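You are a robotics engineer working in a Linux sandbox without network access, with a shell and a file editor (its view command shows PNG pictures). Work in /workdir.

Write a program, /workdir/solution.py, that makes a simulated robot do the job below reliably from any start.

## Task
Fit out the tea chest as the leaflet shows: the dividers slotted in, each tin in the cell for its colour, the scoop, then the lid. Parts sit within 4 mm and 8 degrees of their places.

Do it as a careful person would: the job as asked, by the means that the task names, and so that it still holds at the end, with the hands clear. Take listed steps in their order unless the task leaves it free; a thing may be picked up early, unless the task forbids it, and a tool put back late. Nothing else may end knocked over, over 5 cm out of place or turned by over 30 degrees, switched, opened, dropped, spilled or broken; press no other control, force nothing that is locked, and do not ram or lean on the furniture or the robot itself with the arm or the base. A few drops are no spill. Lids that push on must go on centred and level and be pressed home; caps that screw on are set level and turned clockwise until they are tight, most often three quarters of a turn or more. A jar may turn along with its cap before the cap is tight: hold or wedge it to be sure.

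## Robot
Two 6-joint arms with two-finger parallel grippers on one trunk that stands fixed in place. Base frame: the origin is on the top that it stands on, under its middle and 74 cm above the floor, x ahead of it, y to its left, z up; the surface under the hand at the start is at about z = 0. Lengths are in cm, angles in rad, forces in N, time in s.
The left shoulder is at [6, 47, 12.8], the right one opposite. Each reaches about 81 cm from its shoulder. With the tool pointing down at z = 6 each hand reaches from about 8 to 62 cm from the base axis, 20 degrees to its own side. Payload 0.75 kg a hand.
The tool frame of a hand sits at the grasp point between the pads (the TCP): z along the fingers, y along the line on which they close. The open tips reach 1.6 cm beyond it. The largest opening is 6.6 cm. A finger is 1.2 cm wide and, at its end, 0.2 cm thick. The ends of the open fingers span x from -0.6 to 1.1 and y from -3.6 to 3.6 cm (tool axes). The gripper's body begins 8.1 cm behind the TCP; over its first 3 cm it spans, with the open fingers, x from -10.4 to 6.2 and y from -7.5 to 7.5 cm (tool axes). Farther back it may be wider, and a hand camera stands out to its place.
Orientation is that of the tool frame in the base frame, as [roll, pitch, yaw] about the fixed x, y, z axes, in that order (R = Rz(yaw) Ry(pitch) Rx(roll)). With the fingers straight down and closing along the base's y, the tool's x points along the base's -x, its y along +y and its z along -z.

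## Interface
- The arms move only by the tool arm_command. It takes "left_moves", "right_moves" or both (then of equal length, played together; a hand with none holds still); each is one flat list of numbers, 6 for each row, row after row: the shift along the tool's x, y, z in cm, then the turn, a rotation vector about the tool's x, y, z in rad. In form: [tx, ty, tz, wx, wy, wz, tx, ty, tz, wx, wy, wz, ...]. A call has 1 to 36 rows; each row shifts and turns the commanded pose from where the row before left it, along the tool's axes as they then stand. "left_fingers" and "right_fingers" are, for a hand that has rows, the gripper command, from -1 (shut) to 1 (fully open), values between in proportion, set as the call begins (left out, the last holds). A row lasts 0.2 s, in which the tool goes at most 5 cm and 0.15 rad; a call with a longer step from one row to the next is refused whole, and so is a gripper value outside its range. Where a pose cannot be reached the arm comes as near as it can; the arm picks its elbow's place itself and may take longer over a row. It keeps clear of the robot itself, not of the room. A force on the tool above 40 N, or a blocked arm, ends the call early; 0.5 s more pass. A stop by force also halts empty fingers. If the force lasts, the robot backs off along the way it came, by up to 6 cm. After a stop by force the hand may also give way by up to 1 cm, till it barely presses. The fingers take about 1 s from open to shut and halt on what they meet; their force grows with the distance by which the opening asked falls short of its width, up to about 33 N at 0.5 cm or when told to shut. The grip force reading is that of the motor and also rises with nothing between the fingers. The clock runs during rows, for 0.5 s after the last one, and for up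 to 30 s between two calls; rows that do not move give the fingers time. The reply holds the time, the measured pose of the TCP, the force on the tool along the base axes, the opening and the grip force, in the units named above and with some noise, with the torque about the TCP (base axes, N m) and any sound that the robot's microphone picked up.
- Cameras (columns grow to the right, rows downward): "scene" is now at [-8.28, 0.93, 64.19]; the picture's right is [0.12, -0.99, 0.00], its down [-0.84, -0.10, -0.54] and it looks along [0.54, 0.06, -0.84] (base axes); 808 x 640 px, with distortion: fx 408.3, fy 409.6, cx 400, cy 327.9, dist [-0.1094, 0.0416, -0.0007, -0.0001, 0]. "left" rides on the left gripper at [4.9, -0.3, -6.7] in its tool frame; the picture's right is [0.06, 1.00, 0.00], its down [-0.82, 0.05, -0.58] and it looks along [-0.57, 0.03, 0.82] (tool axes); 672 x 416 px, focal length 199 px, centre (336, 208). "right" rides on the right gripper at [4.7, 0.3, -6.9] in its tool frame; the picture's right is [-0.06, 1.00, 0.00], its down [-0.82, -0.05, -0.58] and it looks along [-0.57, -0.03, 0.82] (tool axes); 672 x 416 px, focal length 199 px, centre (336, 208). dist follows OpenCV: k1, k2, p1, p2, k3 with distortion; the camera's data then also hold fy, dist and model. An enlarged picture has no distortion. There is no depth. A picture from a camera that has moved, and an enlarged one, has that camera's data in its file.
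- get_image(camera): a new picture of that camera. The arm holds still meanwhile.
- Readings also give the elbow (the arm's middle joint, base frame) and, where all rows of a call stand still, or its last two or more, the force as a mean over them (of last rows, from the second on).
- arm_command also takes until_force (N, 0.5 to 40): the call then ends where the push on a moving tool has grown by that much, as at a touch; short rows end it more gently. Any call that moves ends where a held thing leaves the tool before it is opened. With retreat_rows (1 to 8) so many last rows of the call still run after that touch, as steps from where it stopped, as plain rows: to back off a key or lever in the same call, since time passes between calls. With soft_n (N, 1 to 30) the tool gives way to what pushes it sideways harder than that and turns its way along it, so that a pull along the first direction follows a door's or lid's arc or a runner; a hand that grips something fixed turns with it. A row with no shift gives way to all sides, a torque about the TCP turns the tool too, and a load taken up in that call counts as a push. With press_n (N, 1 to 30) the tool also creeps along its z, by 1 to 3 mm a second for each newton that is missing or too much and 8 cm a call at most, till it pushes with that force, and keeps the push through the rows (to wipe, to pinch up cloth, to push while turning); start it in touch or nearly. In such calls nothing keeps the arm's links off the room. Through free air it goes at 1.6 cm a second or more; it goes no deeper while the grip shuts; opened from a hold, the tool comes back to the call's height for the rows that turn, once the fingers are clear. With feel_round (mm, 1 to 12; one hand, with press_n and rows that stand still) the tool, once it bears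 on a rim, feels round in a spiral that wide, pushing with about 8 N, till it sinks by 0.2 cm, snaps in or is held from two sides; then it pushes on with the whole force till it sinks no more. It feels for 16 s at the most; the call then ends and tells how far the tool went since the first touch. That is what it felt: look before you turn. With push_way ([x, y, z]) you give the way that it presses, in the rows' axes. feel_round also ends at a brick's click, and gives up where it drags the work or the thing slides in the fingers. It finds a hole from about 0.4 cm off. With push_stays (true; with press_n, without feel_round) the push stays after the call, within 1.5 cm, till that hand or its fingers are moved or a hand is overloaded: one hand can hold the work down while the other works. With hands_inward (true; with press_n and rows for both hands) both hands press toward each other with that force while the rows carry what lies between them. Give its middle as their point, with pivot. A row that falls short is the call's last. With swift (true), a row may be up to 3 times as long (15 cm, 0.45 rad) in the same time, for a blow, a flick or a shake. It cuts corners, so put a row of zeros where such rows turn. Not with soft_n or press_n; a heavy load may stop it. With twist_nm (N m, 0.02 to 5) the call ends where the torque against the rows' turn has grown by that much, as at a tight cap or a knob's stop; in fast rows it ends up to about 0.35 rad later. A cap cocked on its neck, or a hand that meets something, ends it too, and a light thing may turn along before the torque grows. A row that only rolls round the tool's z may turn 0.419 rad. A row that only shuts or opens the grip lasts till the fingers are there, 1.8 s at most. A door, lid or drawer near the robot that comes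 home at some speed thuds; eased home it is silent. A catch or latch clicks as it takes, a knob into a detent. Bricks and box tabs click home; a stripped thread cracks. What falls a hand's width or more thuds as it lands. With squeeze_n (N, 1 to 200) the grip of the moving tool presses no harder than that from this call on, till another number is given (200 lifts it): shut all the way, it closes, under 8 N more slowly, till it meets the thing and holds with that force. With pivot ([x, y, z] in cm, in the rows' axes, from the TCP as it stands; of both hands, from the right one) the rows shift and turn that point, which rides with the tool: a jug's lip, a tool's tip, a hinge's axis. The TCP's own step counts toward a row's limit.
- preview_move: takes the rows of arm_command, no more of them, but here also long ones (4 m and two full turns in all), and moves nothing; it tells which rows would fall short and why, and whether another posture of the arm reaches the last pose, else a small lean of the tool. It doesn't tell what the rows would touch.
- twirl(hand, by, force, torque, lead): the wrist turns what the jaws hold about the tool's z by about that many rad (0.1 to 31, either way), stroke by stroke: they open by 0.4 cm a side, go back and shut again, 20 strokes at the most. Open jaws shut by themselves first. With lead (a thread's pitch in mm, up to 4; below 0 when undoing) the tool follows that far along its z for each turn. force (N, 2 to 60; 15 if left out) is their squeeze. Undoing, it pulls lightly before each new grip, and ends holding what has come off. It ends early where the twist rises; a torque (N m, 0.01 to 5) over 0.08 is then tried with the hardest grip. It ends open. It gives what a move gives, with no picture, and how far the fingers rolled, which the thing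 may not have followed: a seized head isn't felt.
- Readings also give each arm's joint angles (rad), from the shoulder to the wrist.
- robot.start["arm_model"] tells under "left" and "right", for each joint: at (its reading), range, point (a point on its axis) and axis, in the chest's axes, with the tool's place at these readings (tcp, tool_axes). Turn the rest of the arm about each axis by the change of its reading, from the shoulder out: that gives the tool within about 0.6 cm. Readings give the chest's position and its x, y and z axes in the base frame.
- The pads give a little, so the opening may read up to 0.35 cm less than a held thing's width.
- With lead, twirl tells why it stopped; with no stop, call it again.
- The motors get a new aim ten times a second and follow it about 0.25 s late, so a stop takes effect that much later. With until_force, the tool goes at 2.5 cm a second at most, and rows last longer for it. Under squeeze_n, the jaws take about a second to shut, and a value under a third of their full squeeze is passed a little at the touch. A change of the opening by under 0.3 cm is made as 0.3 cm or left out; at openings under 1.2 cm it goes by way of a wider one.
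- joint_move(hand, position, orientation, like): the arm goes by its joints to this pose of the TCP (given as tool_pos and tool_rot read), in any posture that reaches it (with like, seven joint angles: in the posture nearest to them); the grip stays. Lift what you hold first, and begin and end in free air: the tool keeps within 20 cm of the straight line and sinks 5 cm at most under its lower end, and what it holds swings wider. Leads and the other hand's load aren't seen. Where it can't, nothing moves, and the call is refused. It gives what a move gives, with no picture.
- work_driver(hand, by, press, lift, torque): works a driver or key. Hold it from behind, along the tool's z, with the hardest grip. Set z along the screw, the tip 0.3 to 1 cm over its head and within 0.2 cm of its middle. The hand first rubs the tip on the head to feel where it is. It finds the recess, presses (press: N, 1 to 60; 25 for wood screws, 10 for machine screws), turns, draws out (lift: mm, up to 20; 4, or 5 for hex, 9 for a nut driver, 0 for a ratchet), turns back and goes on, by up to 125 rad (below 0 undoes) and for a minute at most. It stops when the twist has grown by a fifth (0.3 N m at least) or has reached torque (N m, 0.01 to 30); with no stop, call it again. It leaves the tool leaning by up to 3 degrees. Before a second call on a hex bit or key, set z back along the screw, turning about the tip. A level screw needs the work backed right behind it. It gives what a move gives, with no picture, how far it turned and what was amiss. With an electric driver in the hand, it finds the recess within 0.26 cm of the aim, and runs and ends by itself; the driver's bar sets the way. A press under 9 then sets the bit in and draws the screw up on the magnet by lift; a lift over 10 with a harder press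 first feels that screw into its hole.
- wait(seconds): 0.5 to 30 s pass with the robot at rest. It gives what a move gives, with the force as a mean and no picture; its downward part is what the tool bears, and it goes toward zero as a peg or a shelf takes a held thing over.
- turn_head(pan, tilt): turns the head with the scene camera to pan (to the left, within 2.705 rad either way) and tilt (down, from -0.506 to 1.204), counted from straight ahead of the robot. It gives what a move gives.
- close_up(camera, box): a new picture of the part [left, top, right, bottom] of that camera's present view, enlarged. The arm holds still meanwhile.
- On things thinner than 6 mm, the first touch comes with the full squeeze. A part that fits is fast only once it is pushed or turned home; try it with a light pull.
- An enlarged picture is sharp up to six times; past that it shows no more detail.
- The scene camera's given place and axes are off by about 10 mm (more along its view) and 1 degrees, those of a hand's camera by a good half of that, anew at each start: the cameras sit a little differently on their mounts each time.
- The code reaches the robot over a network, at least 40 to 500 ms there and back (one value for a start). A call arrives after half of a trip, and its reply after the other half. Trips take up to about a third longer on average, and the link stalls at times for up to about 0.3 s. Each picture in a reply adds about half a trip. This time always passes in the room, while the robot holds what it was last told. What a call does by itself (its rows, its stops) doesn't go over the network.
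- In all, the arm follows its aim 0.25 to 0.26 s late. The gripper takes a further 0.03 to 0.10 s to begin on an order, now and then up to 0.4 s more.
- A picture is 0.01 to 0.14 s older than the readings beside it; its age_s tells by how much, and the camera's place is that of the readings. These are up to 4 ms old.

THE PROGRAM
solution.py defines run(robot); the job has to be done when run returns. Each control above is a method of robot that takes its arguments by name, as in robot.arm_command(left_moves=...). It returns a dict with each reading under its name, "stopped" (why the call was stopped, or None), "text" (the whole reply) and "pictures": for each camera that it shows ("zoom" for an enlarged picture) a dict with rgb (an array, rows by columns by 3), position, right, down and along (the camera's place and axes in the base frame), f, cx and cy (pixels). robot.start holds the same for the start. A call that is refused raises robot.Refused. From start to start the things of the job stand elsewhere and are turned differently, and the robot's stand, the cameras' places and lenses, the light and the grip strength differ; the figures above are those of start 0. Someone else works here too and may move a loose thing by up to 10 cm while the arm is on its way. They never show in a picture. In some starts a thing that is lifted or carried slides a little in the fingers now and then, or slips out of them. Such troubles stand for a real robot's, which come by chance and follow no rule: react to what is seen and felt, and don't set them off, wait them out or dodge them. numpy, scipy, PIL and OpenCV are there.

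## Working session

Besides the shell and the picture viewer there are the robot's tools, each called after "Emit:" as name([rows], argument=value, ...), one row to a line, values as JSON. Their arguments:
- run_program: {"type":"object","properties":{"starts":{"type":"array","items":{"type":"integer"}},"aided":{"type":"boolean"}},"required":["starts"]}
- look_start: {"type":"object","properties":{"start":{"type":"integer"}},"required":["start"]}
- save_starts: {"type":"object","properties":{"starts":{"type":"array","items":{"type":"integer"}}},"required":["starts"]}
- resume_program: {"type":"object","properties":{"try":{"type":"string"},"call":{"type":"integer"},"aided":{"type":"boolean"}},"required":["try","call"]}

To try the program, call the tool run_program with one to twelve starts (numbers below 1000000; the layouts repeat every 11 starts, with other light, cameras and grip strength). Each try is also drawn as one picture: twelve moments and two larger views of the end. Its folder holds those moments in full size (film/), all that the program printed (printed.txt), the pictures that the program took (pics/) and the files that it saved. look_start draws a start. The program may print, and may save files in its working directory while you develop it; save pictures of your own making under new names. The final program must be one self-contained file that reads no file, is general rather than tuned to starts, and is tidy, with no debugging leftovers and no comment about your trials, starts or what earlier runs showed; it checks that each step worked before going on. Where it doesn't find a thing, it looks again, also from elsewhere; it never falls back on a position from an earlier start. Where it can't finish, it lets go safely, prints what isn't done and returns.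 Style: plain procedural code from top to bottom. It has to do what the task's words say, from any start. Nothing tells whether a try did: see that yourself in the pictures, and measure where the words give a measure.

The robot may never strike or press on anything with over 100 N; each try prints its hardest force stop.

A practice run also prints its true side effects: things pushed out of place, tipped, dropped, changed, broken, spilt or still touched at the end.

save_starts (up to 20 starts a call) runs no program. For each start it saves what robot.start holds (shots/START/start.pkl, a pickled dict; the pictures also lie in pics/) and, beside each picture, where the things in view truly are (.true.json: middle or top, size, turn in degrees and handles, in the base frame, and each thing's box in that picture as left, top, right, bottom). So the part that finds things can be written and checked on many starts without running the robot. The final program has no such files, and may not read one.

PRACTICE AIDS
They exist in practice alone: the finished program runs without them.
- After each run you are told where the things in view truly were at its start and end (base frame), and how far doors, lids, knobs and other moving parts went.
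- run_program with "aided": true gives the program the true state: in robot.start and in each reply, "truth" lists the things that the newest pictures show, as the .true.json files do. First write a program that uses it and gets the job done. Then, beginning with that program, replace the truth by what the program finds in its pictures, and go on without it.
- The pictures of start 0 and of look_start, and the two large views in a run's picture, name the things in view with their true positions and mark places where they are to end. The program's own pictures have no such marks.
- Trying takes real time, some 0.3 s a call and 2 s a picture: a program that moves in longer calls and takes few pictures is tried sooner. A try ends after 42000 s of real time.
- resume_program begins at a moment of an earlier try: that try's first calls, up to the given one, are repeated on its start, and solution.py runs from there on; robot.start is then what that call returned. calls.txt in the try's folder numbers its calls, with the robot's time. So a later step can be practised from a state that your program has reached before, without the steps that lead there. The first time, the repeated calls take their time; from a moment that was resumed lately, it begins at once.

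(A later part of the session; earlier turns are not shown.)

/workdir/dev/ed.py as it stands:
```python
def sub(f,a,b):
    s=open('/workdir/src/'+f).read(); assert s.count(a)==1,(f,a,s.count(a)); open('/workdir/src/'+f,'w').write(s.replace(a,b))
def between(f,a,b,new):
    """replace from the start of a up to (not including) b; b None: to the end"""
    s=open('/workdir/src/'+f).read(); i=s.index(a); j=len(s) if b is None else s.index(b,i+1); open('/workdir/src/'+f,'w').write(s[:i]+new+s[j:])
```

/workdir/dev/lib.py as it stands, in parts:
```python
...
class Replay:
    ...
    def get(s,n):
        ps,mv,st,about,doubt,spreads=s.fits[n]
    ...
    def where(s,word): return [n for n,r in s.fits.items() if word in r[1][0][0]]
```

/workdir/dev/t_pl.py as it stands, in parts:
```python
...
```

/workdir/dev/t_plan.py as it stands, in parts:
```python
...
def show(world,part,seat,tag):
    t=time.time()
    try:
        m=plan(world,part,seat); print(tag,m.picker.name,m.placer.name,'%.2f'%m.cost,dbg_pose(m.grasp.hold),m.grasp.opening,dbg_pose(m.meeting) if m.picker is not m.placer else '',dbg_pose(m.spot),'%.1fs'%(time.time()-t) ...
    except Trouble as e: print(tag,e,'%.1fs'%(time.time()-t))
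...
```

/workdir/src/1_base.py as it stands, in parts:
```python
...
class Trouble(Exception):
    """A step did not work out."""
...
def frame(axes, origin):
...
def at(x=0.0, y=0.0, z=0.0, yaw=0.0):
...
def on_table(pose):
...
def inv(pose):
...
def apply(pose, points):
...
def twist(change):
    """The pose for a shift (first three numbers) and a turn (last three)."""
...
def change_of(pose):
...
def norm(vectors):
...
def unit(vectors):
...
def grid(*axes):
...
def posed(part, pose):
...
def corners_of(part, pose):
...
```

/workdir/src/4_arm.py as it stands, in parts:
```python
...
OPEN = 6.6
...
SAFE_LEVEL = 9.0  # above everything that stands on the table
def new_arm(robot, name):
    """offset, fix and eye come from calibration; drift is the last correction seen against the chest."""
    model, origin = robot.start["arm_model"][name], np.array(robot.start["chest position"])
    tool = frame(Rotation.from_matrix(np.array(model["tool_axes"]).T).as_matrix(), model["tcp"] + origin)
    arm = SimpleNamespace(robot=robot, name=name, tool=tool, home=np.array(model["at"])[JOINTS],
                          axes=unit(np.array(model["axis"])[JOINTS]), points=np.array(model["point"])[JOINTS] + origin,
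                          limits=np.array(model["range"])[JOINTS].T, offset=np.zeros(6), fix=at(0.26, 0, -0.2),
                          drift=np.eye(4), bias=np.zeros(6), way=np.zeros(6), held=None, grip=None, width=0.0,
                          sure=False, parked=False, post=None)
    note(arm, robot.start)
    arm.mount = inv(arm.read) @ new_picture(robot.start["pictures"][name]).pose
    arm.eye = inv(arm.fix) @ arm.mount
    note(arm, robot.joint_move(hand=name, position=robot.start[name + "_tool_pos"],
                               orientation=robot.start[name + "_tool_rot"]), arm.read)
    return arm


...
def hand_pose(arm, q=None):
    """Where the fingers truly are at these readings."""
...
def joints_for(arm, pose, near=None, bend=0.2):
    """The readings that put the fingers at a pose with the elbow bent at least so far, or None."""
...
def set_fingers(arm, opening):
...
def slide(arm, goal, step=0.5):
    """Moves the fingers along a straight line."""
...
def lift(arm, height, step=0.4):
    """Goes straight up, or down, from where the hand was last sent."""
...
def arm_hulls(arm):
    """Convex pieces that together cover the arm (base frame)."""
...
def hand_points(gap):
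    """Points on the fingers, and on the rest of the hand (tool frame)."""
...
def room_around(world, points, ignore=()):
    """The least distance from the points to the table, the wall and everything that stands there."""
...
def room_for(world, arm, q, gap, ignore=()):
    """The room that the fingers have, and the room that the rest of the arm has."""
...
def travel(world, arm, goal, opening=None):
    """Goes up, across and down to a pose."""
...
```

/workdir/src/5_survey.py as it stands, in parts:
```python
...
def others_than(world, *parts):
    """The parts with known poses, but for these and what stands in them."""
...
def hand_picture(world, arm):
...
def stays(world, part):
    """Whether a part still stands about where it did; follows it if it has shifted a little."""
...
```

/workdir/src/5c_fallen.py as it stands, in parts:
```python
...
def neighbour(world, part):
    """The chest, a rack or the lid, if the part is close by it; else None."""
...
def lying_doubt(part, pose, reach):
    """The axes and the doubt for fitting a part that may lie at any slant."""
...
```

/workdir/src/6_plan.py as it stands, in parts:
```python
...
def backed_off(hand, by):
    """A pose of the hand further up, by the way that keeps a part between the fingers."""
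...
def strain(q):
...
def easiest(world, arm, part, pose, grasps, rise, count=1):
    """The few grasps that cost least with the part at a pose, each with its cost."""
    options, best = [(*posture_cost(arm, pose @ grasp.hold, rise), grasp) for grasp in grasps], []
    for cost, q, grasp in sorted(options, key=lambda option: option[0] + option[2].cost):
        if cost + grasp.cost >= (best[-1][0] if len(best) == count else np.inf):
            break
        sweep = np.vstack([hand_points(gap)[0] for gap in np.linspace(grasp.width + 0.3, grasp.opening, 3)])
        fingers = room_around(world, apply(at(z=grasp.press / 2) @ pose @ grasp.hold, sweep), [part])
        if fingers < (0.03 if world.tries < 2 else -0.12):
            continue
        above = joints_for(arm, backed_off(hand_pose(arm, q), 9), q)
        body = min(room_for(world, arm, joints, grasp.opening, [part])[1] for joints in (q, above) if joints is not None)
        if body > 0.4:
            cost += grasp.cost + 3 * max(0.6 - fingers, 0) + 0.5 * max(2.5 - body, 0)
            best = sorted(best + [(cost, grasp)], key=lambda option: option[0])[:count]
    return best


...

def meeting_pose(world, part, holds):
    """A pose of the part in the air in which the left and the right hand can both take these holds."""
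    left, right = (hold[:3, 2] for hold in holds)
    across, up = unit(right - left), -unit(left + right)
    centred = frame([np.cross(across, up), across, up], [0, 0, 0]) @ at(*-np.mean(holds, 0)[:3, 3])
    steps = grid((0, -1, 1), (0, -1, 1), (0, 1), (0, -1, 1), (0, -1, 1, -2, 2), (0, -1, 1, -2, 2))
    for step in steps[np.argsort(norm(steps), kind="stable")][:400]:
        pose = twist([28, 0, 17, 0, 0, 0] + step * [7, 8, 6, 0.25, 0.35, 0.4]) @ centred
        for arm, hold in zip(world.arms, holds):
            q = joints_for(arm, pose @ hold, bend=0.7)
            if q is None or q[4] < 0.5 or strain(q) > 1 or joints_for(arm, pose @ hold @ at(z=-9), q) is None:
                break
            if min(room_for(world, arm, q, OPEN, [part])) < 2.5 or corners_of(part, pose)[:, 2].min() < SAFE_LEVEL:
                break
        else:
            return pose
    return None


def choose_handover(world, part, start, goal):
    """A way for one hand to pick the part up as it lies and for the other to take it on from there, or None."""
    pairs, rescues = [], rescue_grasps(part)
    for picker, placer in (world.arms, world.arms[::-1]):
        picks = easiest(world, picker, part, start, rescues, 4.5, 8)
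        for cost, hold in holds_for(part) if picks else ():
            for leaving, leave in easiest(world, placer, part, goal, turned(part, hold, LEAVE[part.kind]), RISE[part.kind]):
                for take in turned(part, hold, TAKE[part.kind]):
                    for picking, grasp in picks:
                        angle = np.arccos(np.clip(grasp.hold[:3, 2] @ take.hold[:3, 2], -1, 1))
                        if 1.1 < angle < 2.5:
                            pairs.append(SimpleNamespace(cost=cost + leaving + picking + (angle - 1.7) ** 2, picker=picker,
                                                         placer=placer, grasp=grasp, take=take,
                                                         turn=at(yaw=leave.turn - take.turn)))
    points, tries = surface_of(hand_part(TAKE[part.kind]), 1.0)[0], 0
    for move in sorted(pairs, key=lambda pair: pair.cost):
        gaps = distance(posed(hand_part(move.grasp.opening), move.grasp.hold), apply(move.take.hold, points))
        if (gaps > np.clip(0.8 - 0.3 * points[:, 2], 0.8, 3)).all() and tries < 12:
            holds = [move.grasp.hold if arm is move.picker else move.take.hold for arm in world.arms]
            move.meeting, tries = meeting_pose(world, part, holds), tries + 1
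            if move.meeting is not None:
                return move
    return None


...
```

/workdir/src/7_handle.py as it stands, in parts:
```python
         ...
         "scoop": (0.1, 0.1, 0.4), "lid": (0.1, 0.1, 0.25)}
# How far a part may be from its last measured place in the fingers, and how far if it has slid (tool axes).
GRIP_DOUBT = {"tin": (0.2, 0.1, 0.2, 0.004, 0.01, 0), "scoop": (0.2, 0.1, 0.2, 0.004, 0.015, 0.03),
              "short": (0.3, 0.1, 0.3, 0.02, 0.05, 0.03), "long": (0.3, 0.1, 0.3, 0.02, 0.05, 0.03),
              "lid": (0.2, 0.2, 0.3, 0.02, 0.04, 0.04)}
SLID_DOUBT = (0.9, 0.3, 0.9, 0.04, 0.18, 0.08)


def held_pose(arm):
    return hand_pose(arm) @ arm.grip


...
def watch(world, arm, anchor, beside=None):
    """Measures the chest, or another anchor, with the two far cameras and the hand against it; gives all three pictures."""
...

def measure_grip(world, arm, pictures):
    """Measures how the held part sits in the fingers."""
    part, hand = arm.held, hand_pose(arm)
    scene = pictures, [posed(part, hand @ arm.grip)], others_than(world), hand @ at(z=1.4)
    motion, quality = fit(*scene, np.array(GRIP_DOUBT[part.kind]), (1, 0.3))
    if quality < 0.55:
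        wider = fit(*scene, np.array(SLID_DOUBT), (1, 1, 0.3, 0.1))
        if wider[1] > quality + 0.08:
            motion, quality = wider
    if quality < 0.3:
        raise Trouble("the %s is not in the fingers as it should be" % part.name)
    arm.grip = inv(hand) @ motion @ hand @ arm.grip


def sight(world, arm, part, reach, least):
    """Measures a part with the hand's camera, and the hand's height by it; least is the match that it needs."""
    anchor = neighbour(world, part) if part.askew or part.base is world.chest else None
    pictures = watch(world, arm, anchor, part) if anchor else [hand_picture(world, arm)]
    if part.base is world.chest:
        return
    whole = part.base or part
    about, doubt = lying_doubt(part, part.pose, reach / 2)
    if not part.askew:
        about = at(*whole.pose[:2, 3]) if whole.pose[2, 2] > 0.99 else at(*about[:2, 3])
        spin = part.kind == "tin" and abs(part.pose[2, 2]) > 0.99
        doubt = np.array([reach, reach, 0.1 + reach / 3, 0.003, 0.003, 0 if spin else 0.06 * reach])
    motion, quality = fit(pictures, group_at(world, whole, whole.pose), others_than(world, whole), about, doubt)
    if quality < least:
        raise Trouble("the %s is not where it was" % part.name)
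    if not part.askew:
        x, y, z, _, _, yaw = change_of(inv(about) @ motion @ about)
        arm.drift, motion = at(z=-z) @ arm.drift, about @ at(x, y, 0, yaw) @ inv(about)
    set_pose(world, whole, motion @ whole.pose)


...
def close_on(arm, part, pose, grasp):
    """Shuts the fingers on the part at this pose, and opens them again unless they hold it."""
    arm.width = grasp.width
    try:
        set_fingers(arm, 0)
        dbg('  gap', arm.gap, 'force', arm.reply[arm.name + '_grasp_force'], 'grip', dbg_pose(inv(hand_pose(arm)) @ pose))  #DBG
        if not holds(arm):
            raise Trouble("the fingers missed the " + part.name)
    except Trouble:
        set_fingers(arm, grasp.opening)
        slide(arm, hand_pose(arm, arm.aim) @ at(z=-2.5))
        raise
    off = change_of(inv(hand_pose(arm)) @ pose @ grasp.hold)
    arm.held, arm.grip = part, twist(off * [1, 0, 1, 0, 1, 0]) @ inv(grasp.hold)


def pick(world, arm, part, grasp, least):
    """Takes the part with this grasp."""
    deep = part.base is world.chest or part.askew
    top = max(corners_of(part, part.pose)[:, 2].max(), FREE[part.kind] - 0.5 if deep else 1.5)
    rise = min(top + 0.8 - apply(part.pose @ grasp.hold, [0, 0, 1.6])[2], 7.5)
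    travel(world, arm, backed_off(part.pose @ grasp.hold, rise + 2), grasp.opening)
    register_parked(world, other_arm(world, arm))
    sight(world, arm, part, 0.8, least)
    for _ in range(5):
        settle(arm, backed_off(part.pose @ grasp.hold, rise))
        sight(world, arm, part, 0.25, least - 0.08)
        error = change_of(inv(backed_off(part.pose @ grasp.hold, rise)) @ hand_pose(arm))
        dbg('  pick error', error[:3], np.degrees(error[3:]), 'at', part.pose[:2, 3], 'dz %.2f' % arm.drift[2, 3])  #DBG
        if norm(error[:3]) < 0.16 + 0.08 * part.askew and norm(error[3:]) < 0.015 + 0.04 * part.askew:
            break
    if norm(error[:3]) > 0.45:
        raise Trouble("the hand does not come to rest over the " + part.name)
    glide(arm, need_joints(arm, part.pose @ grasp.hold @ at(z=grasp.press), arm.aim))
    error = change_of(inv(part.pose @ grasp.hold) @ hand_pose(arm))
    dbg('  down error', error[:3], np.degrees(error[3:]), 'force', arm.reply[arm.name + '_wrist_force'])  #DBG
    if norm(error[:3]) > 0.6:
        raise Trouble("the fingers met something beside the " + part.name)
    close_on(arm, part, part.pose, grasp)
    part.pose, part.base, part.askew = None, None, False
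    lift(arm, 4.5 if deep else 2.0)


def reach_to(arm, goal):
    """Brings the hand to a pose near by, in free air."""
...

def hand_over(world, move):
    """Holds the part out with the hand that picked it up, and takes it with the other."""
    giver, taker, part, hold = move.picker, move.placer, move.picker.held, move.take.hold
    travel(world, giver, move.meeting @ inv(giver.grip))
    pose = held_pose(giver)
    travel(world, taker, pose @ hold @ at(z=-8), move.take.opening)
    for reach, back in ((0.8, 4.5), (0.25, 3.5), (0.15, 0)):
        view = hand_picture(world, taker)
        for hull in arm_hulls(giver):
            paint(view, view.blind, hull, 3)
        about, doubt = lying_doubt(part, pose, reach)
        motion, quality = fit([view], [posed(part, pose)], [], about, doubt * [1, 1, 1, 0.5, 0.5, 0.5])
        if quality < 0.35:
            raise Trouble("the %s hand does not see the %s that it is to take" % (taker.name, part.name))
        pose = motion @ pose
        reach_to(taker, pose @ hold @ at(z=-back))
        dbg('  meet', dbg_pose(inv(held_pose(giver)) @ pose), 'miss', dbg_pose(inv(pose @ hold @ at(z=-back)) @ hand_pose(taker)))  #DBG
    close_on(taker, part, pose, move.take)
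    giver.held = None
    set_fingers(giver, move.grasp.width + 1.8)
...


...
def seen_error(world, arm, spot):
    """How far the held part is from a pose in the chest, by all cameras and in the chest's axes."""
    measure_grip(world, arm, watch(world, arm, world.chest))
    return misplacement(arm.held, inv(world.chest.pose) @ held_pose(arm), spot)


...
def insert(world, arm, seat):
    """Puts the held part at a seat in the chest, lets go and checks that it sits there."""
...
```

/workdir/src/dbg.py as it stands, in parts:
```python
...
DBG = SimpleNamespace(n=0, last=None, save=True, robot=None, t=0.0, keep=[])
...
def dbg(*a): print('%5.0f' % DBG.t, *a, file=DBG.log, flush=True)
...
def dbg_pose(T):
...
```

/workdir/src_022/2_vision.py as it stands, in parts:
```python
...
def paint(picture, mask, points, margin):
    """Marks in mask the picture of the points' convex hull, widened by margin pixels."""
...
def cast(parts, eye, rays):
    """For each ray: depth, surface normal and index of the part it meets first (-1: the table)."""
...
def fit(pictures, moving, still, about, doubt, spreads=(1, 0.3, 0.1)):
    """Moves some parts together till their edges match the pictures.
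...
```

View /tmp/v.png

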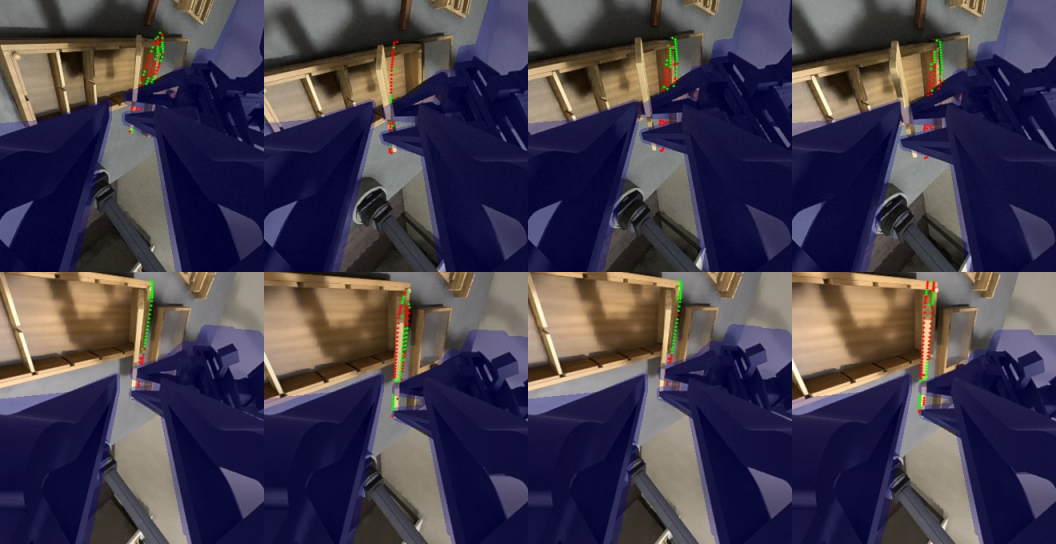

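```bash
cd /workdir && python3 - <<'E'
import sys,re; sys.path.insert(0,'dev')
from ed import *
# cost by the open fingers, feasibility by their whole sweep
between('6_plan.py','        sweep = np.vstack(','        above = joints_for(arm, backed_off(hand_pose(arm, q), 9), q)','''        hand = at(z=grasp.press / 2) @ pose @ grasp.hold
        fingers, *closing = (room_around(world, apply(hand, hand_points(gap)[0]), [part])
                             for gap in np.linspace(grasp.opening, grasp.width + 0.3, 3))
        if min(fingers, *closing) < (0.03 if world.tries < 2 else -0.12):
            continue
''')
between('6_plan.py','def meeting_pose(','def choose_handover(','''def at_ease(world, arm, part, hand):
    """Whether the hand can come to a pose in the air from behind, with room and with its joints well within reach."""
    for back in (0, 9):
        q = joints_for(arm, hand @ at(z=-back), bend=0.7)
        if q is None or q[4] < 0.5 or strain(q) > 1 or np.abs(q - arm.limits).min() < 0.2:
            return False
        if min(room_for(world, arm, q, OPEN, [part])) < 2.5:
            return False
    return True


def meeting_poses(world, part, move):
    """A few poses of the part in the air where both hands reach their holds, best before a plain background."""
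    holds = [move.grasp.hold if arm is move.picker else move.take.hold for arm in world.arms]
    left, right = (hold[:3, 2] for hold in holds)
    across, up = unit(right - left), -unit(left + right)
    centred = frame([np.cross(across, up), across, up], [0, 0, 0]) @ at(*-np.mean(holds, 0)[:3, 3])
    steps, found = grid((0, -1, 1), (0, -1, 1, -2, 2), (0, 1), (0, -1, 1), (0, -1, 1, -2, 2), (0, -1, 1, -2, 2)), []
    alike = [other for other in others_than(world, part) if other.colour == part.colour]
    for step in steps[np.argsort(norm(steps), kind="stable")][:600]:
        pose = twist([28, 0, 17, 0, 0, 0] + step * [7, 8, 6, 0.25, 0.35, 0.4]) @ centred
        corners = corners_of(part, pose)
        if corners[:, 2].min() > SAFE_LEVEL and all(at_ease(world, arm, part, pose @ hold) for arm, hold in zip(world.arms, holds)):
            eye = apply(pose @ move.take.hold @ at(z=-4), move.placer.eye[:3, 3])
            rays = unit(np.linspace(corners, corners[::-1], 5).reshape(-1, 3) - eye)
            found.append(((cast(alike, eye, rays)[2] >= 0).mean(), pose))
            if len(found) == 20 or sum(share == 0 for share, _ in found) == 3:
                break
    return [pose for _, pose in sorted(found, key=lambda option: option[0])[:3]]


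''')
sub('6_plan.py','''            holds = [move.grasp.hold if arm is move.picker else move.take.hold for arm in world.arms]
            move.meeting, tries = meeting_pose(world, part, holds), tries + 1
            if move.meeting is not None:
''','''            move.meetings, tries = meeting_poses(world, part, move), tries + 1
            if move.meetings:
''')
between('7_handle.py','# How far a part may be from its last measured place','\n\ndef held_pose','''# How far a part may be from its last measured place in the fingers, and how far if it has slid (tool axes).
GRIP_DOUBT = {"tin": (0.2, 0.1, 0.2, 0.004, 0.01, 0), "scoop": (0.2, 0.1, 0.2, 0.004, 0.015, 0.03),
              "short": (0.3, 0.05, 0.3, 0.012, 0.05, 0.014), "long": (0.3, 0.05, 0.3, 0.012, 0.05, 0.01),
              "lid": (0.2, 0.2, 0.3, 0.02, 0.04, 0.04)}
SLID_DOUBT = (0.9, 0, 0.9, 0, 0.18, 0)
''')
between('7_handle.py','def measure_grip(','def sight(','''def clamp(arm, keep):
    """Draws the held part's pose toward what the flat fingers allow; keep is the share of the rest that stays."""
    off = change_of(arm.grip @ arm.hold) * [1, keep, 1, keep, 1, 1 if arm.held.kind == "lid" else keep]
    arm.grip = twist(off) @ inv(arm.hold)


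def measure_grip(world, arm, pictures, least):
    """Measures how the held part sits in the fingers; tells whether the match was at least so good."""
    clamp(arm, 0.75)
    part, hand, doubt = arm.held, hand_pose(arm), np.array(GRIP_DOUBT[arm.held.kind])
    scene = pictures, [posed(part, hand @ arm.grip)], others_than(world), hand @ at(z=1.4)
    motion, quality = fit(*scene, doubt, (1, 0.3))
    if quality < 0.55:
        wider = fit(*scene, np.maximum(1.5 * doubt, SLID_DOUBT), (1, 1, 0.3, 0.1))
        if wider[1] > quality + 0.08:
            motion, quality = wider
    if quality >= least:
        arm.grip = inv(hand) @ motion @ hand @ arm.grip
    return quality >= least


''')
sub('7_handle.py','''    measure_grip(world, arm, watch(world, arm, world.chest))
''','''    if not measure_grip(world, arm, watch(world, arm, world.chest), 0.3):
        raise Trouble("the %s is not in the fingers as it should be" % arm.held.name)
''')
sub('7_handle.py','''    off = change_of(inv(hand_pose(arm)) @ pose @ grasp.hold)
    arm.held, arm.grip = part, twist(off * [1, 0, 1, 0, 1, 0]) @ inv(grasp.hold)
''','''    arm.held, arm.hold, arm.grip = part, grasp.hold, inv(hand_pose(arm)) @ pose
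    clamp(arm, 0)


def draw_out(world, arm):
    """Lifts the held part out of the chest; puts it back if the chest comes along."""
    part, pose, start = arm.held, held_pose(arm), hand_pose(arm, arm.aim)
    if part.kind in ("short", "long") and 0.9 < pose[2, 2] < 0.9995:  # it jams unless it comes upright
        feet = grid(part.bounds[:, 0], (0,), (0,))
        now, upright = apply(pose, feet), apply(on_table(pose), feet)
        shift = (now - upright)[now[:, 2].argmin()] + [0, 0, np.ptp(now[:, 2])]
        slide(arm, at(*shift) @ on_table(pose) @ inv(pose) @ start, 0.25)
    lift(arm, 4.5)
    try:
        watch(world, arm, world.chest)
    except Trouble:
        slide(arm, start, 0.3)
        set_fingers(arm, arm.width + 1.2)
        arm.held = None
        raise
''')
sub('7_handle.py','''    part.pose, part.base, part.askew = None, None, False
    lift(arm, 4.5 if deep else 2.0)
''','''    at_chest = deep and neighbour(world, part) is world.chest
    part.pose, part.base, part.askew = None, None, False
    if at_chest:
        draw_out(world, arm)
    else:
        lift(arm, 4.5 if deep else 2.0)
''')
between('7_handle.py','def hand_over(','    close_on(taker','''def hand_over(world, move):
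    """Holds the part out with the hand that picked it up, and takes it with the other."""
    giver, taker, part, hold = move.picker, move.placer, move.picker.held, move.take.hold
    travel(world, giver, move.meetings[world.tries % len(move.meetings)] @ inv(giver.grip))
    measure_grip(world, giver, [hand_picture(world, giver)], 0.55)
    pose = held_pose(giver)
    travel(world, taker, pose @ hold @ at(z=-8), min(move.take.opening + 1, OPEN))
    for reach, back in ((0.35, 4.5), (0.2, 3.5), (0.12, 0)):
        view = hand_picture(world, taker)
        for hull in arm_hulls(giver):
            paint(view, view.blind, hull, 3)
        about, doubt = lying_doubt(part, pose, reach)
        motion, quality = fit([view], [posed(part, pose)], others_than(world), about, doubt * [1, 1, 1, 0.4, 0.4, 0.4])
        if quality > 0.55:
            pose = motion @ pose
        reach_to(taker, pose @ hold @ at(z=-back))
        dbg('  meet', 'q %.2f' % quality, dbg_pose(inv(held_pose(giver)) @ pose), 'miss', dbg_pose(inv(pose @ hold @ at(z=-back)) @ hand_pose(taker)))  #DBG
''')
sub('4_arm.py','held=None, grip=None, width=0.0,','held=None, hold=None, grip=None, width=0.0,')
E
sed -i 's/dbg_pose(m.meeting)/dbg_pose(m.meetings[0])/' dev/t_plan.py
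python3 dev/t_pl.py 026_start43:1 026_start41:2 025_start42:2 024_start39:1 024_start37:5 024_start40:6 2>&1 | grep -v rings
python3 - <<'E'
import sys; sys.path.insert(0,'/workdir/dev')
from lib import *
import lib
lib.dbg=lambda *a:0
for run,ns in (('026_start38',[80]),('021_start26',None),('021_start29',None)):
    r=Replay(run)
    ns=ns or [n for n in r.where('divider') if len(r.fits[n][0])>1 and abs(r.fits[n][4][0]-0.3)<1e-6][:22]
    rows=[]
    for n in ns:
        ps,mv,st,about,doubt,sp=r.get(n)
        a,qa=fit(ps,mv,st,about,doubt,sp); b,qb=fit(ps,mv,st,about,np.array(GRIP_DOUBT[mv[0].kind]),sp)
        d=norm(corners_of(mv[0],a@mv[0].pose)-corners_of(mv[0],b@mv[0].pose)).max(); rows.append('%.2f/%.2f:%.2f'%(qa,qb,d))
    print(run,' '.join(rows))
E
```

```text
026_start43:1 right left 2.75 (-4.50 -1.60 1.70 | -90.0 0.0 0.0) 5.2 0.45 chest (0.00 2.60 1.00 | 0.0 0.0 -180.0) 3.5s
026_start41:2 right left 4.12 (2.20 0.90 1.70 | 90.0 0.0 -0.0) 5.2 0.0 chest (0.00 -2.60 1.00 | 0.0 0.0 0.0) 4.7s
025_start42:2 left right 1.93 (2.54 0.83 1.70 | 90.0 0.0 -22.5) 5.2 0.0 chest (0.00 -2.60 1.00 | 0.0 0.0 0.0) 3.9s
024_start39:1 right left 4.65 (2.81 -1.48 1.70 | -90.0 0.0 22.5) 4.3 0.45 chest (0.00 2.60 1.00 | 0.0 0.0 0.0) 3.6s
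024_start37:5 left right 0.11 (-0.74 0.00 2.79 | -0.0 67.5 -0.0) 6.2 0.0 None (14.00 0.00 0.00 | 0.0 0.0 45.0) 8.7s
024_start40:6 left right 0.04 (-0.80 0.00 1.60 | 180.0 -90.0 0.0) 6.2 0.0 chest (-2.60 -5.20 1.00 | 0.0 0.0 -120.0) 2.1s
026_start38 0.72/0.87:0.52
021_start26 0.85/0.84:0.01 0.85/0.84:0.00 0.83/0.83:0.01 0.88/0.87:0.00 0.83/0.80:0.02 0.77/0.76:0.00 0.72/0.73:0.00 0.74/0.74:0.01 0.81/0.80:0.01 0.75/0.75:0.00 0.79/0.78:0.00 0.81/0.81:0.02 0.83/0.84:0.01 0.80/0.81:0.01 0.78/0.78:0.00 0.81/0.81:0.01 0.81/0.82:0.01 0.87/0.87:0.01 0.78/0.77:0.01 0.80/0.80:0.00 0.80/0.80:0.00 0.84/0.84:0.01
021_start29 0.88/0.87:0.03 0.88/0.87:0.01 0.92/0.90:0.00 0.84/0.88:0.01 0.91/0.91:0.00 0.88/0.88:0.01 0.86/0.86:0.03 0.85/0.86:0.01 0.88/0.88:0.00 0.89/0.89:0.00 0.89/0.90:0.00 0.85/0.87:0.01 0.93/0.93:0.01 0.90/0.86:0.02 0.83/0.84:0.01 0.88/0.89:0.00 0.86/0.83:0.08 0.86/0.85:0.00 0.89/0.88:0.00 0.91/0.88:0.37 0.87/0.86:0.02 0.84/0.87:0.01
```

```bash
cd /workdir && cat dev/script.py && wc -l src/*.py && python3 build.py && wc -l solution.py && cat build.py && cat src/dbg.py
```

```text
ks = list(rng.choice(4, 2, replace=False)) + list(5 + rng.choice(8, 3, replace=False)) + [k for k in (4, 13, 14) if rng.random() < 0.5]
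DBG.drops = {int(k): str(rng.choice(['travel', 'travel', 'hover', 'hover', 'mouth'])) for k in ks}
r2 = np.random.default_rng(sum(DBG.drops) + 1)
for k in (13, 14): DBG.drops.setdefault(k, str(r2.choice(['travel', 'travel', 'hover'])))
   230 src/1_base.py
   244 src/2_vision.py
    92 src/3_search.py
   292 src/4_arm.py
   310 src/5_survey.py
   284 src/5c_fallen.py
   225 src/6_plan.py
   310 src/7_handle.py
   133 src/9_run.py
    78 src/dbg.py
  2198 total
2214 lines
2214 solution.py
import sys,glob,re
final='final' in sys.argv
text='\n\n'.join(open(f).read().strip('\n')+'\n' for f in sorted(glob.glob('src/[0-9]*.py')))
if final: text=''.join(l for l in text.splitlines(True) if '#DBG' not in l)
else: text=text.replace('#DBGHEAD',open('src/dbg.py').read())
open('solution.py','w').write(text)
print(len(text.splitlines()),'lines')
import pickle, time, os, zlib, warnings; warnings.simplefilter('ignore', UserWarning)
np.set_printoptions(precision=2, suppress=True, linewidth=200)
DBG = SimpleNamespace(n=0, last=None, save=True, robot=None, t=0.0, keep=[])
DBG.save = 'runs' in os.getcwd(); DBG.log = open('log.txt', 'w') if DBG.save else None
def dbg(*a): print('%5.0f' % DBG.t, *a, file=DBG.log, flush=True)
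def dbg_draw(views, found):
    out = []; k = 0
    for e in views:
        im = e.picture.rgb.copy(); b = e.picture.blind > 0
        im[b] = im[b] * 0.7 + np.array([0, 0, 45])
        for q, g in zip(e.pixels, found[k:]): cv2.circle(im, (int(q[0] * 16), int(q[1] * 16)), 15, (0, 255, 0) if g else (255, 0, 0), -1, cv2.LINE_AA, 4)
        k += len(e.pixels); out.append(im)
    h = max(i.shape[0] for i in out)
    return np.hstack([np.pad(i, ((0, h - i.shape[0]), (0, 0), (0, 0))) for i in out])
def dbg_fit(moving, views, found, change):
    DBG.n += 1; DBG.last = dbg_draw(views, found); name = moving[0].name.replace(' ', '_')
    if DBG.save:
        cv2.imwrite('f%03d_%s.jpg' % (DBG.n, name), DBG.last[..., ::-1], [1, 88])
        dbg('   fit', DBG.n, name, 'q %.2f n %d' % (np.mean(found), len(found)), change[:3], np.degrees(change[3:]))
def dbg_pose(T):
    e = np.degrees(Rotation.from_matrix(T[:3, :3]).as_euler('xyz'))
    return '(%.2f %.2f %.2f | %.1f %.1f %.1f)' % (*T[:3, 3], *e)
def dbg_save(world, k):
    DBG.k = k
    if k > DBG.stop: raise Trouble('debug stop')
    robot = world.robot; t = robot.wait(seconds=0.5)['time_s']
    for o in [world] + world.arms: o.robot = None
    pickle.dump((world, k, t), open('state%02d.pkl' % k, 'wb'))
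    for o in [world] + world.arms: o.robot = robot
def dbg_resume(robot, fresh):
    dbg_script(robot)
    if robot.start['time_s'] < 1: return fresh, 0
    world, k, t = pickle.load(open('/workdir/resume.pkl', 'rb'))
    for o in [world] + world.arms: o.robot = robot
    for p in world.parts:
        f = new_part(p.name, p.kind, p.colour); p.solids, p.bounds = f.solids, f.bounds
        for key, v in vars(f).items(): vars(p).setdefault(key, v)
    return world, k
def dbg_keep(pictures, moving, still, about, doubt, spreads):
    if not DBG.save: return
    ps = [dict(key=int(p.rgb.astype(int).sum()), pose=p.pose, focal=p.focal, centre=p.centre, blind=zlib.compress(p.blind.tobytes(), 1)) for p in pictures]
    slim = lambda parts: [(p.name, p.kind, p.colour, p.pose) for p in parts]
    with open('fits.pkl', 'ab') as f: pickle.dump((DBG.n + 1, ps, slim(moving), slim(still), about, doubt, spreads), f)

def dbg_truth(world, part):
    r = world.robot.get_image(camera='scene')
    for t in r.get('truth') or []:
        if all(w in t['name'] for w in part.name.split()) and (part.pose is None or part.kind != 'short' or norm(middle_of(part, part.pose)[:3, 3] - t['centre']) < 3): dbg('  TRUTH', t['name'], t['centre'], t.get('yaw'), t.get('tilt'))

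DBG.drops = {}; DBG.stop = 99; DBG.case = 0; DBG.k = 0
def dbg_script(robot):
    DBG.rng = np.random.default_rng(int(robot.start['pictures']['scene']['rgb'].astype(int).sum()))
    exec(open('/workdir/dev/script.py').read(), dict(DBG=DBG, np=np, rng=DBG.rng)); dbg('DROPS', DBG.drops)
def dbg_drop(world, arm, seat, phase):
    if DBG.drops.get(DBG.k) != phase: return
    DBG.drops[DBG.k] = None; part = arm.held; rng = DBG.rng
    if phase == 'travel':
        goal = at(z=FREE[part.kind] + 1.5 - seat[2, 3]) @ world.chest.pose @ seat @ inv(arm.grip)
        a, b = raised(arm, arm.q, SAFE_LEVEL), raised(arm, need_joints(arm, goal), SAFE_LEVEL); path = eased(arm, a, b)
        i = int(len(path) * rng.uniform(0.15, 0.8)); follow(arm, eased(arm, arm.q, a) + path[:i]); rest = path[i:i + 3]
    else: rest = [arm.aim]
    if phase != 'mouth' and rng.random() < 0.6:
        q = joints_for(arm, hand_pose(arm, arm.aim) @ twist(np.r_[0, 0, 0, rng.normal(size=3) * 0.12]), arm.aim)
        if q is not None: follow(arm, [q]); rest = [r + q - rest[0] for r in rest]
    follow(arm, rest, arm.gap + 1.0); set_fingers(arm, 0)
    raise Trouble('scripted drop of the %s in %s' % (part.name, phase))
def dbg_case(world, view, part, evidence, guesses, score):
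    DBG.case += 1
    if not DBG.save: return
    robot = world.robot; truth = [t for t in robot.get_image(camera='scene').get('truth') or [] if all(w in t['name'] for w in part.name.split())]
    for o in [world] + world.arms: o.robot = None
    slim = SimpleNamespace(**{**vars(view), 'zoom': None}); DBG.blob = pickle.dumps((world, slim, part, truth))
    for o in [world] + world.arms: o.robot = robot
    pickle.dump((DBG.blob, None), open('case%02d.pkl' % DBG.case, 'wb'))
    dbg('CASE', DBG.case, part.name, [(dbg_pose(middle_of(part, g)), round(float(score(g)), 2)) for g in guesses[:1]])
def dbg_case_end(world, pictures, part, quality):
    if not DBG.save: return
    pickle.dump((DBG.blob, pictures, part.pose, world.chest.pose), open('case%02d.pkl' % DBG.case, 'wb'))
```

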